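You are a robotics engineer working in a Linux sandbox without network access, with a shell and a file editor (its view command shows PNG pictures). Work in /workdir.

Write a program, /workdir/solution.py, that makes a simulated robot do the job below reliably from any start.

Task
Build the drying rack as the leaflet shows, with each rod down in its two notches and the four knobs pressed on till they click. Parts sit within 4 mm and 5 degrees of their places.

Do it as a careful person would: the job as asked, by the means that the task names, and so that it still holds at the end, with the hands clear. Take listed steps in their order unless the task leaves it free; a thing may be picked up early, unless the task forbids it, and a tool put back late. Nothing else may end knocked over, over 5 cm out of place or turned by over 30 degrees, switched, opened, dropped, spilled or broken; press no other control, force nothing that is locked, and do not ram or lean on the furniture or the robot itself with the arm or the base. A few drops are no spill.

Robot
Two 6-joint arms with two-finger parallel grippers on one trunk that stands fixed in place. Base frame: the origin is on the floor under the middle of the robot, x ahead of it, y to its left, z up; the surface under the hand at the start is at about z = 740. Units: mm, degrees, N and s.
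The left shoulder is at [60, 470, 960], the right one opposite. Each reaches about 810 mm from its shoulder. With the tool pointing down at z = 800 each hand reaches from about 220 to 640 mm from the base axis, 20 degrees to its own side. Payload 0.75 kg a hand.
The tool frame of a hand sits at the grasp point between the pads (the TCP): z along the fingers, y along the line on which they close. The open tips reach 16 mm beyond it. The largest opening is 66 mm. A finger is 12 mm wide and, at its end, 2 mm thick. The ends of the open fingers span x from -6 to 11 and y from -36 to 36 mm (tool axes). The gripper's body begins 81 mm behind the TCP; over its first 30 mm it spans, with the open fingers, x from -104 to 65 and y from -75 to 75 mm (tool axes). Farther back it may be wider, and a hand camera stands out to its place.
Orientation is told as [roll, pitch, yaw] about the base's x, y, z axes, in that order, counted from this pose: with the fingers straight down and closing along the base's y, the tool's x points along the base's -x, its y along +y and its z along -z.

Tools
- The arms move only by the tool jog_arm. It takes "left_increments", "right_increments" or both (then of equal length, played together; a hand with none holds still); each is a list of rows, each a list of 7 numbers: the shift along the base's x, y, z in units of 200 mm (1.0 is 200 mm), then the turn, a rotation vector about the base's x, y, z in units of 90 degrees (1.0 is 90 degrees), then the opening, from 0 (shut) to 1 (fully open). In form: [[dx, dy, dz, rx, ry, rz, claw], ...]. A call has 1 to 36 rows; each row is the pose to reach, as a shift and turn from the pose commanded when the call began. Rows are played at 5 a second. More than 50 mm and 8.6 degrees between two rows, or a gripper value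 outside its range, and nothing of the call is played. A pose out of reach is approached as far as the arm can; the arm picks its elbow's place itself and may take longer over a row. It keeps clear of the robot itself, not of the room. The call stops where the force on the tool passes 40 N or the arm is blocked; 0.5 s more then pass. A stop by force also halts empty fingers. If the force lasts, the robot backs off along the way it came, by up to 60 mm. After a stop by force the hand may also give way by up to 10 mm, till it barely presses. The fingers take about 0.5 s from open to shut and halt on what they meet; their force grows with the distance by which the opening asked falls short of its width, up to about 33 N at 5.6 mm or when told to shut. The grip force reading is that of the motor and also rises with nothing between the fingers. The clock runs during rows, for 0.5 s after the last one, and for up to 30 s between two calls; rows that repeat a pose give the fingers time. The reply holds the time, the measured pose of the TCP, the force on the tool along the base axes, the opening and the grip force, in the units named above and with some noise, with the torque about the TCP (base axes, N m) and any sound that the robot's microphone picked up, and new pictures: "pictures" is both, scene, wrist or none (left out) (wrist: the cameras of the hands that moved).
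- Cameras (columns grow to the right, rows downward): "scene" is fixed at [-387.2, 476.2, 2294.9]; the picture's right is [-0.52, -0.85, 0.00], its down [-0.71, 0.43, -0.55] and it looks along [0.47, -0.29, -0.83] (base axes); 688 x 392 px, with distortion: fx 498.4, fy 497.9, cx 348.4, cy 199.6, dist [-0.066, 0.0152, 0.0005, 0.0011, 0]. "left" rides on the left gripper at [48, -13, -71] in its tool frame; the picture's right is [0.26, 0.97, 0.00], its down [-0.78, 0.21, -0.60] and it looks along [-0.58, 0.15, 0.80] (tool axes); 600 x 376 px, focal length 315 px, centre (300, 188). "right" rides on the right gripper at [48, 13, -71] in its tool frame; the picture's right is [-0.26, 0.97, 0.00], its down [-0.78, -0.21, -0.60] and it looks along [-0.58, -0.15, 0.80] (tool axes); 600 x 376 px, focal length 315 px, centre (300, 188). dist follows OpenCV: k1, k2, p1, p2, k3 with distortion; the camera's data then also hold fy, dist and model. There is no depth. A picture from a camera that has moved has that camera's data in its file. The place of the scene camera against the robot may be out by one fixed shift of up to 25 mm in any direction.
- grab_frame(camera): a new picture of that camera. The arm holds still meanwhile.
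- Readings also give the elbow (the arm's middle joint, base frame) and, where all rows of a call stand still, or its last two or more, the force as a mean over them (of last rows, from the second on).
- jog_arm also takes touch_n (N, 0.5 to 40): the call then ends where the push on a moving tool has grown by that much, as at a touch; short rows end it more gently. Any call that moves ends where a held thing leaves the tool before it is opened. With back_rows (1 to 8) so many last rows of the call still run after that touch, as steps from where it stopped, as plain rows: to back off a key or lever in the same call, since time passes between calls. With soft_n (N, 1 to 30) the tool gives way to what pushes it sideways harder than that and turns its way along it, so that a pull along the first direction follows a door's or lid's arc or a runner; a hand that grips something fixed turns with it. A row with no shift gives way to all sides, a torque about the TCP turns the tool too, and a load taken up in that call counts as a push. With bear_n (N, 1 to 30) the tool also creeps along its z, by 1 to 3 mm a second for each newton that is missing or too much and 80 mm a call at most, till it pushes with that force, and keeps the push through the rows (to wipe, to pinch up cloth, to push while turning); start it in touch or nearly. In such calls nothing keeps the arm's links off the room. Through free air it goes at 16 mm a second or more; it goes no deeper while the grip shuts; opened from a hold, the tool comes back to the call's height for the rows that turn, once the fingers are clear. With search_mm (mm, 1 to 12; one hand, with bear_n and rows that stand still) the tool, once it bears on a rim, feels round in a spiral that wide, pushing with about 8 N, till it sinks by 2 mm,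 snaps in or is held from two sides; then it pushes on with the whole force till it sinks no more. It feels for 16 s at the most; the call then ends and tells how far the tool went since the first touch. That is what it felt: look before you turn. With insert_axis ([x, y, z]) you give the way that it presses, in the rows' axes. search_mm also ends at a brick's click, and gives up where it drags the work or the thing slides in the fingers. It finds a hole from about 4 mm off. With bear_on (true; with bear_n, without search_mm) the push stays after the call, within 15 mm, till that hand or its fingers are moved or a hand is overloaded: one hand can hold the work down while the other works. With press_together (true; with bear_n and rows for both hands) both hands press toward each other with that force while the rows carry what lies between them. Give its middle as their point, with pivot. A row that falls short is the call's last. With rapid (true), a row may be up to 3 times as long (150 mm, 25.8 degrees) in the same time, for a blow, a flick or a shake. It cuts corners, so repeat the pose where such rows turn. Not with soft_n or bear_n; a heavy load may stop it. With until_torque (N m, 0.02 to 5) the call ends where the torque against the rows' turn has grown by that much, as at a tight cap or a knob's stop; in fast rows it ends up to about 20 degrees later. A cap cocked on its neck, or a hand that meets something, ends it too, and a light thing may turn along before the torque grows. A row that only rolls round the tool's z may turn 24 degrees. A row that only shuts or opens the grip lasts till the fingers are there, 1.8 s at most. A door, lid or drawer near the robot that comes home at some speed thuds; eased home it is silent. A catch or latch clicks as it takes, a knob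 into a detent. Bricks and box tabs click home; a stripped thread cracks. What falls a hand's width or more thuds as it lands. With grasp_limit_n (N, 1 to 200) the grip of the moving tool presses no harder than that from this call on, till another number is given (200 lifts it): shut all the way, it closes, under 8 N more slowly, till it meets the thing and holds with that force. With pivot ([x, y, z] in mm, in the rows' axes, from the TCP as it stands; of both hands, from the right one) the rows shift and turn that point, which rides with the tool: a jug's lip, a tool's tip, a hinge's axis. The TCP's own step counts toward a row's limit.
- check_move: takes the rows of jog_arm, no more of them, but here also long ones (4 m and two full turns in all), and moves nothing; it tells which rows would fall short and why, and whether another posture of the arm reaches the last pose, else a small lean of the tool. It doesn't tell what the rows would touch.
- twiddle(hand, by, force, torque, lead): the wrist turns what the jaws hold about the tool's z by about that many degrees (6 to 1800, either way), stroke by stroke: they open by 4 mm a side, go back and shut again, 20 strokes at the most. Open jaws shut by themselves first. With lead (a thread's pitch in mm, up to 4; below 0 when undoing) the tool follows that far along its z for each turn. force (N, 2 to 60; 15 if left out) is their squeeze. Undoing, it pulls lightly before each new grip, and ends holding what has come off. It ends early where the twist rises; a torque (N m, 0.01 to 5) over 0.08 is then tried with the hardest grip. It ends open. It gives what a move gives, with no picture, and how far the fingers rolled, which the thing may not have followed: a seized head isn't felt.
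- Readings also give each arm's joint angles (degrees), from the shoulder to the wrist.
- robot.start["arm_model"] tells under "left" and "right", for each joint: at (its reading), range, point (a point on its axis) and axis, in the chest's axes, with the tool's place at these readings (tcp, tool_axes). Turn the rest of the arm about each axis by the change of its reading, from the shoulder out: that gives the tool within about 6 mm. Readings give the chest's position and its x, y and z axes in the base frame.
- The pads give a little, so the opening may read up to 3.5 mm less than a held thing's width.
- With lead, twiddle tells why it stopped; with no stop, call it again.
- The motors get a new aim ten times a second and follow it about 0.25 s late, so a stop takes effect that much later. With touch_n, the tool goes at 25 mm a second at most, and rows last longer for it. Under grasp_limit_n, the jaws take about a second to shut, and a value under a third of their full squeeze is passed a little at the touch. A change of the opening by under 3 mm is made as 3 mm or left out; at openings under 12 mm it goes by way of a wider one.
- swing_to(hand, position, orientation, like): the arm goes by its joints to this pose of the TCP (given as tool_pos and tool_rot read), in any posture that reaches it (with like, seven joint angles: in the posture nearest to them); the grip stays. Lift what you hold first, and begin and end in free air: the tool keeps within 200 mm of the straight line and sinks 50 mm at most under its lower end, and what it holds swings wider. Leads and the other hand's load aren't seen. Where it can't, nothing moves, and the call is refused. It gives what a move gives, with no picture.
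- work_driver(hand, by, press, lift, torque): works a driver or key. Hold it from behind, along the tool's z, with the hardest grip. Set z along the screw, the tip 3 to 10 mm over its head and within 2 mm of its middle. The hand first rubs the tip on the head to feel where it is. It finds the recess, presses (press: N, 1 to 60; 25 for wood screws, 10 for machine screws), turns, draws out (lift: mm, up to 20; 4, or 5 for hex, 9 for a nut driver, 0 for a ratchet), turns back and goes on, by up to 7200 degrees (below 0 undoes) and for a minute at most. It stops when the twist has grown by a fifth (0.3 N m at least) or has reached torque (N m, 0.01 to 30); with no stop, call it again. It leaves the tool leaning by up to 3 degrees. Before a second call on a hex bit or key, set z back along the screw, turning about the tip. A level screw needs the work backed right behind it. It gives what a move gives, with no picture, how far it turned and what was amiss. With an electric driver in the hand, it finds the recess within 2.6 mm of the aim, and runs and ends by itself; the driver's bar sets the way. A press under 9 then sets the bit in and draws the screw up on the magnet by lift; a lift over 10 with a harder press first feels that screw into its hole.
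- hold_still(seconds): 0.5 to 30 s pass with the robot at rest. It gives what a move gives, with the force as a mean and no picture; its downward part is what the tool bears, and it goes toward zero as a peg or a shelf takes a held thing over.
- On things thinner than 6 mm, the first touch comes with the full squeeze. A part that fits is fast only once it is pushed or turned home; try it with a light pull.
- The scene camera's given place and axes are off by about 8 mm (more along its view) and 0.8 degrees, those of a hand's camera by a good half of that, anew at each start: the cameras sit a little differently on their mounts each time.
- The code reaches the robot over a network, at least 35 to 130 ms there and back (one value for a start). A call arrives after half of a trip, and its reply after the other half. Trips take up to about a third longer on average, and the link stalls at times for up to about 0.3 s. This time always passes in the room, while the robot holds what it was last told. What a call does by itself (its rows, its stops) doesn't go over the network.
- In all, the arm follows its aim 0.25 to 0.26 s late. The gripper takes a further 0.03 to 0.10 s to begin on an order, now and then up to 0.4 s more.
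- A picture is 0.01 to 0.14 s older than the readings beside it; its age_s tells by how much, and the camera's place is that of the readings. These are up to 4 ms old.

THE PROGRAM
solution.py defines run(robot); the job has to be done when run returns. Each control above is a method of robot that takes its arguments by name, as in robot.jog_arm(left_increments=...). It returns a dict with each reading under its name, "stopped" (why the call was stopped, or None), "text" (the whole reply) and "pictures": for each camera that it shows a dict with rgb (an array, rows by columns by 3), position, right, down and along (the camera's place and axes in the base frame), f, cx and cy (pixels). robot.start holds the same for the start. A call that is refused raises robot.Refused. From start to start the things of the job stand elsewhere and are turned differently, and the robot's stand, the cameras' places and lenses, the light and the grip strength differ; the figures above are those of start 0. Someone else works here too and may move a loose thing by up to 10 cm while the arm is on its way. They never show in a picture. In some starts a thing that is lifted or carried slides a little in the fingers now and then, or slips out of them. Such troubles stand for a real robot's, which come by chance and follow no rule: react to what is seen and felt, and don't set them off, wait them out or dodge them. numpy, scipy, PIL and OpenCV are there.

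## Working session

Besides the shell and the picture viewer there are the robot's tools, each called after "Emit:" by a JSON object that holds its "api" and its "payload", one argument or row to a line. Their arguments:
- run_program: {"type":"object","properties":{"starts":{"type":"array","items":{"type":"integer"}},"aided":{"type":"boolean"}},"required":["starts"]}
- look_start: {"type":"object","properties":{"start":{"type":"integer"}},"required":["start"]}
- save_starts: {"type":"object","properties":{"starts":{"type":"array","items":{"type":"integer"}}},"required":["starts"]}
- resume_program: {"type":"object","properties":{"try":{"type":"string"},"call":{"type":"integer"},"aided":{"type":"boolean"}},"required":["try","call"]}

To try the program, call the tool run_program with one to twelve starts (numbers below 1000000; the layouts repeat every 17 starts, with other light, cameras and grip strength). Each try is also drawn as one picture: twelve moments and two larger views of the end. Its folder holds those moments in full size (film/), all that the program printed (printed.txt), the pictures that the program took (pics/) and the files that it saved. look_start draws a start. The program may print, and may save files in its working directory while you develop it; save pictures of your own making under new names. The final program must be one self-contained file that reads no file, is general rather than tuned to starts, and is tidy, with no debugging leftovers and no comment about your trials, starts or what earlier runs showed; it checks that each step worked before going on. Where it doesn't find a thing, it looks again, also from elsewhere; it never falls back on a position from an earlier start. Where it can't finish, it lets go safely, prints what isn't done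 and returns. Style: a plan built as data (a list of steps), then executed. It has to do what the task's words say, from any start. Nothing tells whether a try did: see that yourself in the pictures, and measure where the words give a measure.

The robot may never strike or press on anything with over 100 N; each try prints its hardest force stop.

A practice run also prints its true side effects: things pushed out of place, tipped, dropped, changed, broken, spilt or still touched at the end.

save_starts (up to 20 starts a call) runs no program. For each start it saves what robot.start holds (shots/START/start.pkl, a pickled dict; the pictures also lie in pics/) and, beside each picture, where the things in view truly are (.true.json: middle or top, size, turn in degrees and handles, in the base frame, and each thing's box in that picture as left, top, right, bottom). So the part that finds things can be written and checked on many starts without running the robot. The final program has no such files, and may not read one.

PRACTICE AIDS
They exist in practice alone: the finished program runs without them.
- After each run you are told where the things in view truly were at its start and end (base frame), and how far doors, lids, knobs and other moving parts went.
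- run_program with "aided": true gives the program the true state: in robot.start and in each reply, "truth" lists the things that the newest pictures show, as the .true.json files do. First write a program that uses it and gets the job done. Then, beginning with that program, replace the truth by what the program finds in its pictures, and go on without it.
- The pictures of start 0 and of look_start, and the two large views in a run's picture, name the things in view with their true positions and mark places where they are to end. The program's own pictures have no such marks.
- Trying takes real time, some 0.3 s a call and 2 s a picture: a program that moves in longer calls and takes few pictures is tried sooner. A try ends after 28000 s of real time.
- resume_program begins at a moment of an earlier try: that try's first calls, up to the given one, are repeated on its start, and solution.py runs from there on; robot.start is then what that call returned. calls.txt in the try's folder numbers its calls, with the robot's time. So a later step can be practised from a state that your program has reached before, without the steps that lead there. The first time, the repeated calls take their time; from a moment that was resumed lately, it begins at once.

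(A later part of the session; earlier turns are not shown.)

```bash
# A joint comes to rest off its aim: by its give under load, and by a dead band of friction.
GIVE = np.array([0.16, 0.16, 0.14, 0.6, 0.3, 0.6])
BAND, BAND_PER_LOAD = np.array([0.11, 0.15, 0.12, 0.15, 0.2, 0.15]), np.array([0, 0.09, 0.09, 0, 0, 0])
SCATTER = 0.13
JOINT_SETS = np.array(list(itertools.product((0.0, 1.0), repeat=6)))
REST = np.array([0.0, -28.0, 112.0, 0.0, 78.0, 0.0])


class Driver:
    """Moves the arms to true poses, making up for their errors, and takes the pictures."""

    def __init__(self, robot, world, planner):
        self.robot, self.world, self.planner = robot, world, planner
        self.aim = dict.fromkeys(HANDS)
        self.claw = dict.fromkeys(HANDS, 1.0)
        self.push = dict.fromkeys(HANDS, 0.0)
        self.clicks = 0
        self.take_in(robot.start)

    def call(self, control, **arguments):
        try:
            reply = getattr(self.robot, control)(**arguments)
        except self.robot.Refused as refusal:
            raise Mishap(f"{control} was refused: {refusal}") from None
        self.clicks += "click" in reply.get("text", "")
        if "time_s" in reply:
            self.take_in(reply)
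        return reply

    def take_in(self, reply):
        """Reads the joints, and refines them by the tool's pose, which is told more finely."""
        for hand, arm in self.world.arms.items():
            joints = np.array(reply[f"{hand}_joint angles"])[READ_JOINTS] * self.signs(hand)
            rotation = Rotation.from_euler("xyz", reply[f"{hand}_tool_rot"], degrees=True).as_matrix()
            miss = step_to(tool_at(hand, joints), pose(reply[f"{hand}_tool_pos"], rotation @ TOOL_DOWN))
            rates = jacobian(hand, joints)
            joints += np.linalg.solve(rates.T @ rates + 0.5 * np.eye(6), rates.T @ miss)
            self.world.read(arm, joints, reply[f"{hand}_finger_gap"], self.push[hand])

    @staticmethod
    def signs(hand):
        return np.array([-SIDE[hand], 1, 1, -SIDE[hand], 1, -SIDE[hand]])

    def tool(self, hand):
        return self.world.frame(self.world.arms[hand])

    def look(self, name):
        """Takes a picture and learns from it; gives it and how well each body matched."""
        picture = self.world.develop(name, self.call("grab_frame", camera=name)["pictures"][name])
        matches = self.world.see(name, picture)
        if name in HANDS and self.world.arms[name].gap > FULL_GAP - 3:
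            self.planner.lenses[name] = picture
        return picture, matches

    def check(self, hand, reply):
        if reply["stopped"]:
            self.aim[hand], self.push[hand] = None, 0.0
            self.take_in(reply)
            raise Mishap(f"the {hand} arm was stopped: {reply['stopped']}")

    def swing(self, hand, joints):
        """Sends the arm to these readings; after that its aim is known."""
        aim = joints - GIVE * gravity(hand, joints)
        tool = tool_at(hand, aim)
        angles = Rotation.from_matrix(tool[:3, :3] @ TOOL_DOWN).as_euler("xyz", degrees=True)
        reply = self.call("swing_to", hand=hand, position=origin(tool).tolist(), orientation=angles.tolist(),
                          like=np.insert(aim * self.signs(hand), 2, 0).tolist())
        self.aim[hand] = aim
        self.check(hand, reply)

    def present_aim(self, hand):
        return self.world.arms[hand].joints if self.aim[hand] is None else self.aim[hand]

    def play(self, hand, aims):
        """Sends these aims of the joints as rows, with more between them where needed."""
        rows = [self.present_aim(hand)]
        for aim in aims:
            step = step_to(tool_at(hand, rows[-1]), tool_at(hand, aim))
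            count = int(max(norm(step[:3]) / 44, norm(step[3:]) / 7.8)) + 1
            rows += list(np.linspace(rows[-1], aim, count + 1)[1:])
        for first in range(0, len(rows) - 1, 36):
            batch = np.array(rows[first:first + 37])
            start, *tools = tool_at(hand, batch)
            steps = [step_to(start, tool) / [200, 200, 200, 90, 90, 90] for tool in tools]
            reply = self.call("jog_arm", pictures="none",
                              **{f"{hand}_increments": [[*step.tolist(), self.claw[hand]] for step in steps]})
            self.check(hand, reply)
            if np.abs(self.world.arms[hand].joints - batch[-1]).max() > 4 + self.push[hand] / 3:
                self.aim[hand] = None
                return
        if self.aim[hand] is not None:
            self.aim[hand] = rows[-1]

    def follow(self, hand, path, push=0.0):
        """Takes the joints through these true postures, pushing down this hard at the end."""
        arm = self.world.arms[hand]
        pushes = np.linspace(self.push[hand], push, len(path) + 1)[1:]
        readings = np.array([arm.joints] + [arm.reading_for(*state) for state in zip(path, pushes)])
        idle = (np.ptp(readings, axis=0) < [0.025, 0.025, 0.03, 0.06, 0.06, 0.12]) & (push == self.push[hand] == 0)
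        slack = self.present_aim(hand) - arm.joints + GIVE * arm.load
        aims = []
        for before, joints, force in zip(readings, readings[1:], pushes):
            torque = load(hand, joints, force)
            band = BAND + BAND_PER_LOAD * np.abs(torque)
            moving = (np.abs(joints - before) > 0.004) & ~idle
            slack = np.where(moving, np.sign(joints - before) * band, np.clip(slack, -band - 0.3, band + 0.3))
            aims.append(joints - GIVE * torque + slack)
        self.push[hand] = push
        self.play(hand, aims + aims[-1:] * 2)

    def travel(self, hand, goal, margin=16.0):
        """Goes to a true posture by a free route; tells whether there was one."""
        arm = self.world.arms[hand]
        for _ in range(4):
            if self.aim[hand] is None and abs(arm.joints[4]) > 5:
                self.swing(hand, arm.joints)
            route = self.planner.route(hand, goal, margin)
            if route is None:
                return False
            path, last = [], arm.posture()
            for posture in route:
                tools = tool_at(hand, np.linspace(last, posture, 9))
                steps = np.array([step_to(a, b) for a, b in zip(tools, tools[1:])])
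                count = max(np.linalg.norm(steps[:, :3], axis=1).sum() / 36, np.abs(posture - last).max() / 9,
                            np.linalg.norm(steps[:, 3:], axis=1).sum() / 7)
                path += list(np.linspace(last, posture, int(count) + 2)[1:])
                last = posture
            self.follow(hand, path)
            if self.aim[hand] is not None:
                return True
        raise Mishap(f"the {hand} arm does not get where it is sent")

    def slide(self, hand, goal, pace=10.0, push=0.0):
        """Takes the tool straight to this frame, by this many mm a row."""
        arm = self.world.arms[hand]
        start = tool_at(hand, arm.posture())
        step = step_to(self.tool(hand), goal)
        count = int(max(norm(step[:3]) / pace, norm(step[3:]) / 3, abs(push - self.push[hand]) / 3)) + 1
        path = [arm.posture()]
        for share in np.arange(1, count + 1) / count:
            path.append(nearest_posture(hand, nudge(start, share * step), path[-1]))
        if np.abs(np.diff(path, axis=0)).max() > 25:
            raise Mishap(f"the {hand} wrist would have to flip over")
        self.follow(hand, path[1:], push)

    def settle(self, hand, goal, points, across, upright):
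        """Corrects the tool till these points of it are this near to where the goal frame has them.

        Each joint that moves comes to rest a little off, so it moves as few as will do."""
        arm = self.world.arms[hand]
        for _ in range(6):
            tool = self.tool(hand)
            miss, step = place(goal, points) - place(tool, points), step_to(tool, goal)
            if (np.linalg.norm(miss[:, :2], axis=1).max() < across and np.abs(miss[:, 2]).max() < upright
                    and norm(step[3:]) < 1.5):
                return
            weights = np.vstack([np.diag([1, 1, across / upright]) @ lever(tool[:3, :3] @ point)[:3]
                                 for point in points] + [np.eye(6)[3:] * across])
            rates = weights @ jacobian(hand, arm.posture()) * JOINT_SETS[1:, None]
            moves = np.linalg.pinv(rates) @ weights @ step
            left = np.einsum("nij,nj->ni", rates, moves) - weights @ step
            best = ((left ** 2).sum(1) + SCATTER ** 2 * (rates ** 2).sum((1, 2))).argmin()
            self.follow(hand, [arm.posture() + np.clip(moves[best], -3, 3)])

    def set_gap(self, hand, gap):
        """Opens the fingers to this gap, or shuts them hard with 0."""
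        if abs(gap / FULL_GAP - self.claw[hand]) > 0.01:
            self.claw[hand] = float(gap / FULL_GAP)
            self.play(hand, [self.present_aim(hand)] * 3)
E
cat > src/s7.py <<'E'
from s6 import *


# ---------------------------------------------------------------- looking round

class Scout:
    """Decides where the hands look, to find things or to measure them."""

    def __init__(self, world, planner, driver):
        self.world, self.planner, self.driver = world, planner, driver

    def rest(self, hand):
        if np.abs(self.world.arms[hand].posture() - REST).max() > 8:
            return self.driver.travel(hand, REST) or self.driver.travel(hand, REST, 6.0)
        return True

    def rest_both(self, first="left"):
        if not all([self.rest(hand) for hand in (first, OTHER[first])]) and not all(map(self.rest, HANDS)):
            raise Mishap("an arm has no free way back")

    def reach(self, hand, posture, margin=16.0):
        """Goes to a posture, after moving the other arm aside if that is in the way."""
        if not self.driver.travel(hand, posture, margin):
            if self.world.held(OTHER[hand]) is None:
                self.rest(OTHER[hand])
            if not self.driver.travel(hand, posture, margin / 2):
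                raise Mishap(f"the {hand} arm has no free way")

    def check_base(self):
        """Makes sure, by the scene camera, that the base stands where it did."""
        picture, matches = self.driver.look("scene")
        if matches.get(self.world.base, 1) < 0.5:
            self.world.find_base(picture)
            raise Mishap("the base is not where it was")

    def look(self, hand):
        picture, matches = self.driver.look(hand)
        if matches.get(self.world.base, 1) < 0.4:
            self.check_base()
        return picture, matches

    def views(self, hand, targets, distances, slopes, count, margin=25.0, keep_clear=()):
        """Looks at these points from up to so many sides, and yields each look."""
        earlier = []
        self.driver.set_gap(hand, FULL_GAP)
        for _ in range(count + 2):
            posture = self.planner.viewpoint(hand, np.array(targets), distances, slopes, earlier,
                                             margin, keep_clear)
            if posture is None or count == 0:
                return
            earlier.append((tool_at(hand, posture) @ self.world.cameras[hand].frame, posture))
            if self.driver.travel(hand, posture, min(margin, 40.0) - 8):
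                count -= 1
                yield self.look(hand)

    def nearer_hand(self, point):
        return min(HANDS, key=lambda hand: norm(point - SHOULDER[hand]))

    def get_bearings(self):
        """Finds the base and the leaflet, and measures both arms' errors against the base."""
        world, driver = self.world, self.driver
        for waist in (0, 35, -35):
            for hand in HANDS:
                driver.swing(hand, REST + [SIDE[hand] * waist, 0, 0, 0, 0, 0])
                driver.look(hand)
            picture = driver.look("scene")[0]
            if world.base.frame is None and world.find_base(picture):
                picture = driver.look("scene")[0]
            if world.leaflet.frame is None:
                world.find_leaflet(picture)
            if world.base.frame is not None and world.leaflet.frame is not None:
                break
        if world.base.frame is None:
            raise Mishap("the rack's base is not to be seen")
        for hand in HANDS:
            matched = 0
            for distances, margin, count in (((330, 400), 70.0, 2), ((230, 300, 380), 45.0, 6)):
                corners = [place(world.base.frame, at + Z * BASE.TOP) for at in BASE.SOCKETS.values()]
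                targets = corners + list((corners + origin(world.base.frame) + Z * BASE.TOP) / 2)
                for _, matches in self.views(hand, targets, distances, (35, 50, 65, 80), count, margin):
                    matched += matches.get(world.base, 0) > 0.7
            self.rest(hand)
            if matched < 3:
                raise Mishap(f"the {hand} camera does not make out the base")
        self.check_base()

    def lost(self):
        return [shape for shape in PARTS
                if any(part.shape is shape and part.frame is None for part in self.world.parts)]

    def survey(self, slopes=(65, 85), first="left"):
        """Looks over the whole table for the lost parts."""
        for hand in (first, OTHER[first]):
            if self.world.held(hand) or not self.lost():
                continue
            self.rest(OTHER[hand])
            pictures = []
            for x, y in ((310, 100), (490, 100), (660, 100), (680, 290), (500, 290), (310, 290),
                         (310, 480), (490, 480), (660, 480)):
                targets = [(x + dx, SIDE[hand] * y + dy, TABLE + 20) for dx in (-95, 0, 95) for dy in (-95, 0, 95)]
                pictures += [picture for picture, _ in self.views(hand, targets, (290, 350), slopes, 1, 40.0)]
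            low, high = WORK_AREA.copy()
            (low if hand == "left" else high)[1] = -70 * SIDE[hand]
            self.world.find_parts(self.lost(), pictures, low, high)
            self.rest(hand)

    def look_for_lost(self, radius=130.0):
        """Looks for each newly lost part round its last place, and then everywhere."""
        for part in self.world.parts:
            if part.frame is None and part.last_seen is not None:
                centre = np.r_[part.last_seen[:2], TABLE + 20]
                hand = self.nearer_hand(centre)
                hand = OTHER[hand] if self.world.held(hand) else hand
                targets = [centre] + [centre + 0.8 * radius * heading(a) for a in range(0, 360, 45)]
                pictures = [picture for picture, _ in self.views(hand, targets, (260, 330), (55, 70, 85), 3, 35.0)]
                part.last_seen = None
                if not self.world.find_parts([part.shape], pictures, centre - radius - 130, centre + radius + 130):
                    self.survey(first=hand)
                self.rest(hand)

    def study_knob(self, knob):
        """Looks at a knob from close by, to tell which way up it is."""
        world, centre = self.world, origin(knob.frame)
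        world.put(knob, knob.frame, spread(2, 8))
        targets = [centre + 14 * heading(a) + 5 * Z for a in (0, 120, 240)]
        pictures = [picture for picture, _ in self.views(
            self.nearer_hand(centre), targets, (135, 170, 220), (35, 50, 65), 2)]
        if pictures:
            support, _, frame = world.try_part(KNOB, origin(knob.frame), 0, pictures, knob)
            if support < 0.55:
                world.forget(knob)
                raise Mishap("a knob is not where it was")
            world.put(knob, frame, spread(1, 3))
E
cat > src/s8.py <<'E'
from s7 import *


# ---------------------------------------------------------------- handling the parts

Fitting = namedtuple("Fitting", "depth push")
FITTINGS = {POST: Fitting(22.0, 24.0), RAIL: Fitting(30.0, 18.0), KNOB: Fitting(10.0, 36.0), ROD: Fitting(9.0, 3.0)}
HOVER = 16.0
PAD = np.array([3.4, 0.0, 10.0])


def alike(shape, frame):
    """All the frames in which a part fills the same seat."""
    frames = spun(shape, frame)
    if shape in (RAIL, ROD):
        frames = np.concatenate([frames, frames @ turned((Z if shape is RAIL else Y) * 180)])
    return frames


def aligned(shape, frame, seat):
    """The frame that fills the seat and is turned least from the part's present one."""
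    if not shape.round:
        return min(alike(shape, seat), key=lambda goal: norm(step_to(frame, goal)[3:]))
    axis = seat[:3, 2] * (np.sign(seat[:3, 2] @ frame[:3, 2]) if shape is ROD else 1)
    return pose(origin(seat), turn(turn_between(frame[:3, 2], axis)) @ frame[:3, :3])


class Handler:
    """Picks parts up, passes them between the hands and lets them down."""

    def __init__(self, world, planner, driver, scout):
        self.world, self.planner, self.driver, self.scout = world, planner, driver, scout
        self.studied = set()

    def in_hand(self):
        return next(filter(None, map(self.world.held, HANDS)), None)

    def lose(self, part, how):
        self.world.forget(part)
        self.studied.discard(part)
        raise Mishap(f"the {part.shape.name} {how}")

    def take(self, hand, part, choice):
        """Grips a part, from the table or from the other hand, and checks that it is held."""
        world, driver, arm = self.world, self.driver, self.world.arms[hand]
        giver = part.parent.hand if isinstance(part.parent, Arm) else None
        grip = inverse(world.frame(part)) @ choice.tool
        driver.set_gap(hand, open_gap(part.shape))
        self.scout.reach(hand, nearest_posture(hand, backed(choice.tool, BACK_OFF), choice.joints))
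        world.loosen(part, spread(0.5, 0.4))
        for distance in (14.0, 0.0):
            if self.scout.look(hand)[1].get(part, 1.0) < 0.45:
                if giver:
                    raise Mishap(f"the {part.shape.name} has shifted in the fingers")
                self.lose(part, "is not where it was")
            driver.slide(hand, backed(world.frame(part) @ grip, distance), 10.0 if distance else 4.0)
            driver.settle(hand, backed(world.frame(part) @ grip, distance), [PAD], *(
                (2.5, 4.0) if distance else (1.4, 1.4)))
        driver.set_gap(hand, 0)
        if abs(arm.gap - 2 * part.shape.radius + 1.5) > 3.5:
            driver.set_gap(hand, open_gap(part.shape))
            if giver:
                raise Mishap(f"the {part.shape.name} is not between the fingers")
            self.lose(part, "is not between the fingers")
        world.attach(part, arm)
        world.loosen(part, spread((0.7, 1.5, 0.7), (2, 1.5, 2)))
        self.centre_between_pads(part)
        self.studied.discard(part)
        if giver:
            driver.set_gap(giver, open_gap(part.shape))
            driver.slide(giver, backed(driver.tool(giver), BACK_OFF))
        else:
            driver.slide(hand, shifted(driver.tool(hand), Z * RISE))
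        self.check_grip(hand)

    def centre_between_pads(self, part):
        axis = part.frame[:3, :3] @ part.shape.axis
        held_at = origin(part.frame) + axis * (axis @ (PAD - origin(part.frame)))
        square = swung(part.frame, turn_between(axis, axis * [1, 0, 1]), held_at)
        arm = lever(origin(part.frame) - held_at)
        self.world.assume(part, shifted(square, -Y * held_at[1]), arm @ spread((30, 0.4, 30), (1, 30, 1)) @ arm.T)

    def feel_grip(self, hand):
        part = self.world.held(hand)
        if part and self.world.arms[hand].gap < 2 * part.shape.radius - 5:
            self.lose(part, "has slipped out")

    def check_grip(self, hand):
        """Makes sure that the part is still in the hand, and measures how it sits there."""
        world, part = self.world, self.world.held(hand)
        self.feel_grip(hand)
        world.loosen(part, spread((1.0, 0.05, 1.0), (0.1, 1.5, 0.1)))
        if self.scout.look(hand)[1].get(part, 1.0) < 0.5:
            world.loosen(part, spread((8, 0.3, 8), (1, 20, 1)))
            if self.scout.look(hand)[1].get(part, 1.0) < 0.5:
                raise Mishap(f"the {part.shape.name} has shifted in the fingers")

    def available(self, shape):
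        """The loose parts of a shape, looked for if there are none; those on the rack first."""
        world = self.world
        for slopes in ((65, 85), (45, 60)):
            if not world.loose(shape):
                self.scout.survey(slopes)
        if not world.loose(shape):
            raise Mishap(f"no {shape.name} is to be found")
        astray = [part for part in world.loose(shape) if origin(part.frame)[2] > TABLE + 45]
        return astray or world.loose(shape)

    def pick_up(self, parts, hand, prospects, direct):
        """Takes the part, by the hand and grip, that promises the easiest way to its place."""
        options = []
        for part, picker in itertools.product(parts, HANDS):
            choices = self.planner.pickups(picker, part)
            costs = choices.cost + prospects[picker] + norm(origin(part.frame) - SHOULDER[picker]) / 1000
            options += [(costs[grip], grip, part, picker, choices) for grip in cheapest(costs, 4)]
        for cost, grip, part, picker, choices in sorted(options, key=lambda option: option[0])[:12]:
            if part.shape is KNOB and part not in self.studied:
                self.scout.study_knob(part)
                self.studied.add(part)
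                return
            if picker == hand and direct[grip] == prospects[hand][grip] or self.planner.meeting(
                    picker, part, GRIPS[part.shape].tool[grip], prospects[OTHER[picker]]):
                self.scout.rest(OTHER[picker])
                self.take(picker, part, Choice(cost, choices.tool[grip], choices.joints[grip]))
                return
        raise Mishap(f"no hand can get hold of a {parts[0].shape.name}")

    def hand_over(self, part, prospects):
        """Passes a held part to the other hand, in the air."""
        giver = part.parent.hand
        taker = OTHER[giver]
        meeting = self.planner.meeting(giver, part, inverse(part.frame), prospects[taker])
        if meeting is None:
            self.set_down(part)
            raise Mishap(f"the {part.shape.name} cannot be passed on from this grip")
        self.scout.reach(giver, meeting.giver_joints)
        self.check_grip(giver)
        if part.shape is not KNOB:
            self.watch(part, place(self.world.frame(part), np.outer([-0.5, 0, 0.5], part.shape.axis)
                                   * part.shape.length), 1)
        meeting = self.planner.meeting(giver, part, inverse(part.frame), prospects[taker],
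                                       self.world.frame(part)[None], margin=15.0)
        if meeting:
            self.take(taker, part, meeting.choice)
            self.scout.rest(giver)

    def fetch(self, shape, hand, goals):
        """Gets a part into the hand, gripped so that it can be left at one of the goal frames."""
        for _ in range(10):
            part = self.in_hand()
            if part is None:
                parts = self.available(shape)
                self.pick_up(parts, hand, *self.planner.prospects(hand, parts[0], goals))
            elif part.shape is not shape:
                self.set_down(part)
            elif part.parent.hand == hand and np.isfinite(self.planner.delivery(part, goals).cost):
                return part
            else:
                self.hand_over(part, self.planner.prospects(hand, part, goals)[0])
        raise Mishap(f"no {shape.name} could be brought to the {hand} hand")

    def carry(self, part, goals, height):
        """Brings a held part to this height over the best of the goal frames; gives that one."""
        hand, choice = part.parent.hand, self.planner.delivery(part, goals)
        if not np.isfinite(choice.cost):
            raise Mishap(f"the {part.shape.name} cannot be left there with this grip")
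        goal = choice.tool @ part.frame
        self.scout.reach(hand, nearest_posture(hand, shifted(choice.tool, Z * (height + 4)), choice.joints))
        self.check_grip(hand)
        return goal

    def watch(self, part, targets, count, drop=0.0):
        """Has the free hand measure the held part and what lies round these points."""
        hand, keep_clear = part.parent.hand, []
        lowered = shifted(self.driver.tool(hand), -Z * drop)
        for tool in (lowered, backed(lowered, BACK_OFF)) if drop else ():
            posture = nearest_posture(hand, tool, self.world.arms[hand].posture())
            centres, radii = arm_balls(hand, posture, self.planner.carried(hand))
            keep_clear.append((hand, balls(centres[0], radii), pose()))
        supports = [matches.get(part, 0) for _, matches in self.scout.views(
            OTHER[hand], targets, (150, 200, 260, 330), (20, 32, 45, 60), count, 25.0, keep_clear)]
        if max(supports, default=0) < 0.55:
            self.world.loosen(part, spread((8, 0.3, 8), (1, 5, 1)))
            raise Mishap(f"the other hand does not make out the {part.shape.name}")

    def lower(self, part, seat, fitting):
        """Lets a held part down into its seat in short steps; gives the height that is left."""
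        world, driver, hand = self.world, self.driver, part.parent.hand
        push, clicks, guided = 0.0, driver.clicks, False
        for _ in range(20):
            frame = world.frame(part)
            height = origin(frame)[2] - origin(seat)[2]
            if not guided and height < fitting.depth - 4:
                guided, seat = True, shifted(seat, (origin(frame) - origin(seat)) * [1, 1, 0])
            step = np.clip(height + 0.5, 0.5, 2.0 if push else 9.0 if guided else 5.0)
            goal = shifted(aligned(part.shape, frame, seat), Z * (height - step))
            driver.slide(hand, goal @ inverse(part.frame), 2.5, push)
            self.feel_grip(hand)
            left = origin(world.frame(part))[2] - origin(seat)[2]
            if driver.clicks > clicks:
                break
            if height - left < 0.3 * step or left < 0.5:
                home = left < 1.5 and part.shape is not KNOB
                if push >= (min(fitting.push, 6) if home or left > fitting.depth - 2 else fitting.push):
                    break
                push = min(push + 6, fitting.push)
        driver.slide(hand, driver.tool(hand))
        return origin(world.frame(part))[2] - origin(seat)[2]

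    def let_go(self, part, parent=None):
        world, driver, hand = self.world, self.driver, part.parent.hand
        driver.set_gap(hand, open_gap(part.shape))
        world.shake(world.arms[hand], 0.5, 1.5)
        world.attach(part, parent)
        world.loosen(part, spread(1.2, 2))
        world.loosen(world.base, world.play(world.base) / 16 * (parent is not None))
        driver.slide(hand, backed(driver.tool(hand), BACK_OFF), 8.0)

    def set_down(self, part):
        """Lays a held part on a free spot of the table."""
        world, hand, shape = self.world, part.parent.hand, part.shape
        scene = Scene(self.planner.obstacles(hand, other_arm=False))
        goals = []
        for x, y, yaw, rest in itertools.product(range(320, 560, 70), range(200, 530, 40), (0, 90, 180, 270),
                                                 shape.rests[:2 if shape is KNOB else 4]):
            frame = pose((x, SIDE[hand] * y, TABLE + shape.radius), turn(Z * yaw) @ rest)
            own = part_balls(shape, frame)
            if (scene.distance(own[:, :3], 50) > 45).all():
                goals.append(spun(shape, shifted(frame, Z * BOARD))[::2])
        if not goals:
            raise Mishap("there is no free place on the table")
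        goal = self.carry(part, np.concatenate(goals), HOVER)
        self.lower(part, shifted(goal, -Z * (BOARD + 1)), Fitting(0.0, 3.0))
        self.let_go(part)
        self.scout.look(hand)

    def get_clear(self, hand):
        """Frees a hand after a mishap: it opens if it is empty, and draws back from what is near."""
        world, driver, planner = self.world, self.driver, self.planner
        arm, part = world.arms[hand], world.held(hand)
        if driver.aim[hand] is None and abs(arm.joints[4]) > 5:
            driver.swing(hand, arm.joints)
        if not part and driver.claw[hand] == 0:
            driver.set_gap(hand, min(arm.gap + GRIP_ROOM, FULL_GAP))
        tool, scene = driver.tool(hand), Scene(planner.obstacles(hand))
        ways = np.array([tool, shifted(tool, Z * RISE) if part else backed(tool, BACK_OFF)])
        joints = [nearest_posture(hand, way, arm.posture()) for way in ways]
        here, there = planner.clearance(hand, joints, planner.carried(hand), scene)
        if here < 15 and there > here - 1:
            driver.slide(hand, ways[1], 5.0)
E
cat > src/s9.py <<'E'
from s8 import *


# ---------------------------------------------------------------- the plan

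Step = namedtuple("Step", "action shape spot hand", defaults=(None, None, None))
CORNERS = ((1, -1), (-1, -1), (1, 1), (-1, 1))
HAND_AT = {1: "left", -1: "right"}
TRIES_PER_STEP = 7

PLAN = ([Step("get bearings"), Step("find the parts")]
        + [Step("fit", POST, corner, HAND_AT[corner[1]]) for corner in CORNERS]
        + [Step("fit", RAIL, side, HAND_AT[side]) for side in (-1, 1)]
        + [Step("fit", KNOB, corner, HAND_AT[corner[1]]) for corner in CORNERS]
        + [Step("fit", ROD, notch, "right") for notch in RAIL.NOTCHES[::-1]]
        + [Step("inspect the rack")])


def describe(step):
    return f"fit the {step.shape.name} at {step.spot}" if step.shape else step.action


class Builder:
    """Carries out the steps of the plan and checks each."""

    def __init__(self, robot):
        self.world = World()
        self.planner = Planner(self.world)
        self.driver = Driver(robot, self.world, self.planner)
        self.scout = Scout(self.world, self.planner, self.driver)
        self.handler = Handler(self.world, self.planner, self.driver, self.scout)
        self.finished, self.fitted = set(), {}
        self.unsettled = False

    def left_to_do(self):
        return [step for step in PLAN if step not in self.finished]

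    def carry_out(self, step):
        if self.unsettled:
            self.recover()
        self.unsettled = True
        if step.action == "fit":
            self.fit(step)
        else:
            {"get bearings": self.scout.get_bearings, "find the parts": self.scout.survey,
             "inspect the rack": self.inspect}[step.action]()
        self.finished.add(step)
        self.unsettled = False

    def recover(self):
        """Gets both arms clear after a mishap, and finds out how things stand."""
        if self.world.base.frame is None:
            return
        for hand in HANDS:
            self.handler.feel_grip(hand)
        for hand in sorted(HANDS, key=lambda hand: self.world.held(hand) is not None):
            self.handler.get_clear(hand)
        self.scout.rest_both()
        self.scout.check_base()
        for hand in filter(self.world.held, HANDS):
            self.handler.check_grip(hand)
        self.scout.look_for_lost()

    def seat(self, step):
        """The frame of a part in its place, and the points where it goes in."""
        base = self.world.base.frame

        def fitted(shape, spot):
            return self.world.frame(self.fitted[shape, spot])

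        if step.shape is POST:
            socket = BASE.SOCKETS[step.spot]
            return base @ pose(socket + Z * (BASE.TOP + POST.length / 2)), place(base, [socket + Z * BASE.RIM])
        if step.shape is KNOB:
            tips = place(fitted(POST, step.spot), [Z * POST.length / 2])
            return pose(tips[0] + Z * 0.4, base[:3, :3]), tips
        if step.shape is RAIL:
            tips = np.array([place(fitted(POST, (end, step.spot)), Z * POST.length / 2) for end in (-1, 1)])
            return pose(tips.mean(0) - Z * 20, turn(Z * bearing(tips[1] - tips[0]))), tips
        rails = [fitted(RAIL, side) for side in (-1, 1)]
        notches = np.array([place(rail, (step.spot * np.sign(rail[:3, 0] @ base[:3, 0]), 0, 4.8)) for rail in rails])
        return along(notches[1] - notches[0], notches.mean(0)), notches + 5 * Z

    def misfit(self, step, part):
        """How far a part's ends are from their places."""
        frame = self.world.frame(part)
        ends = np.outer([-0.5, 0.5], part.shape.axis) * part.shape.length
        goal = aligned(part.shape, frame, self.seat(step)[0])
        return np.linalg.norm(place(frame, ends) - place(goal, ends), axis=1).max()

    def line_up(self, step, part):
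        """Brings a held part just over its seat, watched by the other hand."""
        world, driver, depth = self.world, self.driver, FITTINGS[step.shape].depth

        def aim(height):
            seat, mouths = self.seat(step)
            tool = aligned(step.shape, world.frame(part), seat) @ inverse(part.frame)
            return shifted(tool, Z * (depth + height)), place(inverse(tool), mouths - Z * depth)

        targets = [mouth + Z * height for mouth in self.seat(step)[1] for height in (2, HOVER + 2, HOVER + 14)]
        self.handler.watch(part, targets, 2, depth + HOVER)
        driver.slide(step.hand, aim(9)[0], 4.0)
        driver.slide(step.hand, aim(4)[0], 2.0)
        for _ in range(3):
            self.scout.look(OTHER[step.hand])
            goal, points = aim(3)
            miss = place(goal, points) - place(driver.tool(step.hand), points)
            if np.linalg.norm(miss[:, :2], axis=1).max() < 0.9:
                break
            driver.settle(step.hand, goal, points, 0.7, 2.0)

    def fit(self, step):
        """Fetches a part, fits it into its seat and checks that it sits there."""
        world, driver, handler, hand = self.world, self.driver, self.handler, step.hand
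        fitting = FITTINGS[step.shape]
        self.scout.check_base()
        part = handler.fetch(step.shape, hand, alike(step.shape, self.seat(step)[0]))
        self.scout.check_base()
        handler.carry(part, alike(step.shape, self.seat(step)[0]), fitting.depth + HOVER)
        for _ in range(3):
            self.line_up(step, part)
            left = handler.lower(part, self.seat(step)[0], fitting)
            if left < 2.5:
                break
            driver.slide(hand, shifted(driver.tool(hand), Z * (fitting.depth + HOVER - left)), 4.0)
            world.loosen(world.base, world.play(world.base) / 16)
            handler.check_grip(hand)
        else:
            raise Mishap(f"the {step.shape.name} does not go in")
        handler.let_go(part, world.base)
        support = max(self.scout.look(name)[1].get(part, 0) for name in (OTHER[hand], hand))
        if support < 0.5:
            handler.lose(part, "is not in its seat")
        if self.misfit(step, part) > 3.5:
            world.attach(part, None)
            raise Mishap(f"the {step.shape.name} does not sit right")
        self.fitted[step.shape, step.spot] = part
        self.finished.add(step)
        self.scout.rest_both(OTHER[hand])

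    def inspect(self):
        """Measures the whole rack afresh, and has any part fitted again that is out of place."""
        world = self.world
        for part in self.fitted.values():
            world.loosen(part, spread(0.7, 0.5))
        for hand in HANDS:
            targets = place(world.base.frame, [(x, y * SIDE[hand], 200) for x in (-90, 0, 90) for y in (0, 130)])
            list(self.scout.views(hand, targets, (230, 300), (20, 35, 50), 3, 40.0))
            self.scout.rest(hand)

    def give_up(self):
        """Lays down what a hand still holds, and gets the hands clear."""
        for _ in range(3):
            try:
                self.recover()
                if self.handler.in_hand():
                    self.handler.set_down(self.handler.in_hand())
                    self.scout.rest_both()
                return
            except Mishap as mishap:
                print("While letting go:", mishap)


def run(robot):
    builder, tries = Builder(robot), Counter()
    while builder.left_to_do() and tries[builder.left_to_do()[0]] < TRIES_PER_STEP:
        step = builder.left_to_do()[0]
        tries[step] += 1
        try:
            builder.carry_out(step)
        except Mishap as mishap:
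            print(f"Trying again to {describe(step)}: {mishap}")
    if builder.left_to_do():
        builder.give_up()
        print("Not done:", "; ".join(map(describe, builder.left_to_do())))
    else:
        print("The rack is built.")
E
python3 - <<'E'
s=open('/workdir/dev/hooks.py').read()
a=s.index("_wrap(Driver,'settle'"); b=s.index("_wrap(World,'find_parts'")
s=s[:a]+"_wrap(Driver,'settle',None,lambda s,r,dt,h,g,pts,*a: L(f' settle {h} miss',_f((place(g,pts)-place(s.tool(h),pts)).ravel()),_f(step_to(s.tool(h),g)[3:])))\n"+s[b:]
a=s.index("_wrap(Handler,'lower'"); b=s.index("_wrap(Scout,'study_knob'")
s=s[:a]+"_wrap(Handler,'lower',lambda s,p,seat,f: L('LOWER',_f(step_to(aligned(p.shape,s.world.frame(p),seat),s.world.frame(p))),'seat',_f(origin(seat))),lambda s,r,dt,p,seat,f: L(f'LOWERED left {r:.1f}',_f(step_to(aligned(p.shape,s.world.frame(p),seat),s.world.frame(p)))))\n_wrap(Builder,'misfit',None,lambda s,r,dt,st,p: L(f'MISFIT {p.shape.name} {r:.1f}'))\n_wrap(Planner,'meeting',None,lambda s,r,dt,*a,**k: L(f' meeting {dt:.1f}s',*((f'{r.cost:.1f}',_f(r.giver_joints),_f(r.choice.joints),_f(origin(r.choice.tool))) if r else [None])))\n"+s[b:]
s=s.replace("extra=[l for l in r['text'].split('\\n') if not l.startswith(('left','right','chest','time_s','stops so far'))]","extra=[l for l in r['text'].split('\\n') if not l.startswith(('left_','right_','chest','time_s','stops so far'))]")
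a=s.index("def _report(b):")
s=s[:a]+'''def _report(b):
    w=b.world
    for (sh,spot),p in list(b.fitted.items())[-1:]:
        f=inverse(w.base.frame)@w.frame(p); L('   fitted',sh.name,spot,_f(origin(f)),_f(f[:3,:3]@sh.axis*57.3))
def _step(s,st):
    _G['b']=s; _save(s); L('STEP',PLAN.index(st),describe(st),'base',s.world.base.frame is not None and _f(origin(s.world.base.frame)),f"sim {_G['sim']:.0f} robot {_G['robot']:.0f}s")
    if CONFIG['last'] is not None and PLAN.index(st)>CONFIG['last']: raise SystemError('last step')
_wrap(Builder,'carry_out',_step,lambda s,r,dt,st:_report(s))
_run=run
def run(robot):
    global Builder
    faulthandler.dump_traceback_later(CONFIG['limit'],exit=True,file=open('watchdog.txt','w')); _G['rob']=robot; _G['t0']=time.time()
    try:
        if CONFIG['resume']:
            b=_load(CONFIG['resume']); _G['n']=int(CONFIG['resume'].split('state')[-1][:-4]); b.driver.take_in(robot.start); Builder=lambda robot: b
        _run(robot)
    except Exception:
        L(traceback.format_exc()); print(traceback.format_exc()[-300:])
    print('calls',_G['n'],'real',round(time.time()-_G['t0']),'robot',round(_G['robot']),'sim',_G['sim'])
    faulthandler.cancel_dump_traceback_later()
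'''
s=s.replace("CONFIG={'steps':None,","CONFIG={'last':None,").replace("; print('mishap at',_G['n'],*a)","; print(_G['n'],end=' ')")
open('/workdir/dev/hooks.py','w').write(s)
E
python3 dev/build.py; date
```

```text
2216 lines
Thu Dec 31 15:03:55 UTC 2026
```

```bash
cd /workdir; wc -l src/*.py dev/hooks.py solution.py; ls dev runs | head -80
```

```text
   413 src/s1.py
   246 src/s2.py
   122 src/s3.py
   326 src/s4.py
   288 src/s5.py
   174 src/s6.py
   133 src/s7.py
   250 src/s8.py
   177 src/s9.py
    90 dev/hooks.py
  2215 solution.py
  4434 total
dev:
__pycache__
a2.py
build.py
c1.py
c2.py
c3.py
c4.py
c5.py
cal.pkl
dbg.py
e1.py
e10.py
e11.py
e2.py
e3.py
e4.py
e9.py
exp.py
g1.py
g2.py
g3.py
g4.py
h1.py
hooks.py
j1.py
j2.py
j3.py
j4.py
j5.py
k0.py
k1.py
k2.py
lf.py
lib0.py
mont.py
ov.py
p1.py
ring.py
t3.py
u1.py
u2.py
u3.py
u4.py
u5.py
v0.py

runs:
002_start1
003_start0
004_start0
005_start0
006_start0
006_start26
006_start7
007_start0
007_start26
007_start7
008_start0
009_start0
009_start3
009_start7
010_start0
010_start7
011_start0
011_start12
011_start3
011_start7
012_start0
013_start0
014_start0
014_start17
014_start34
014_start51
```

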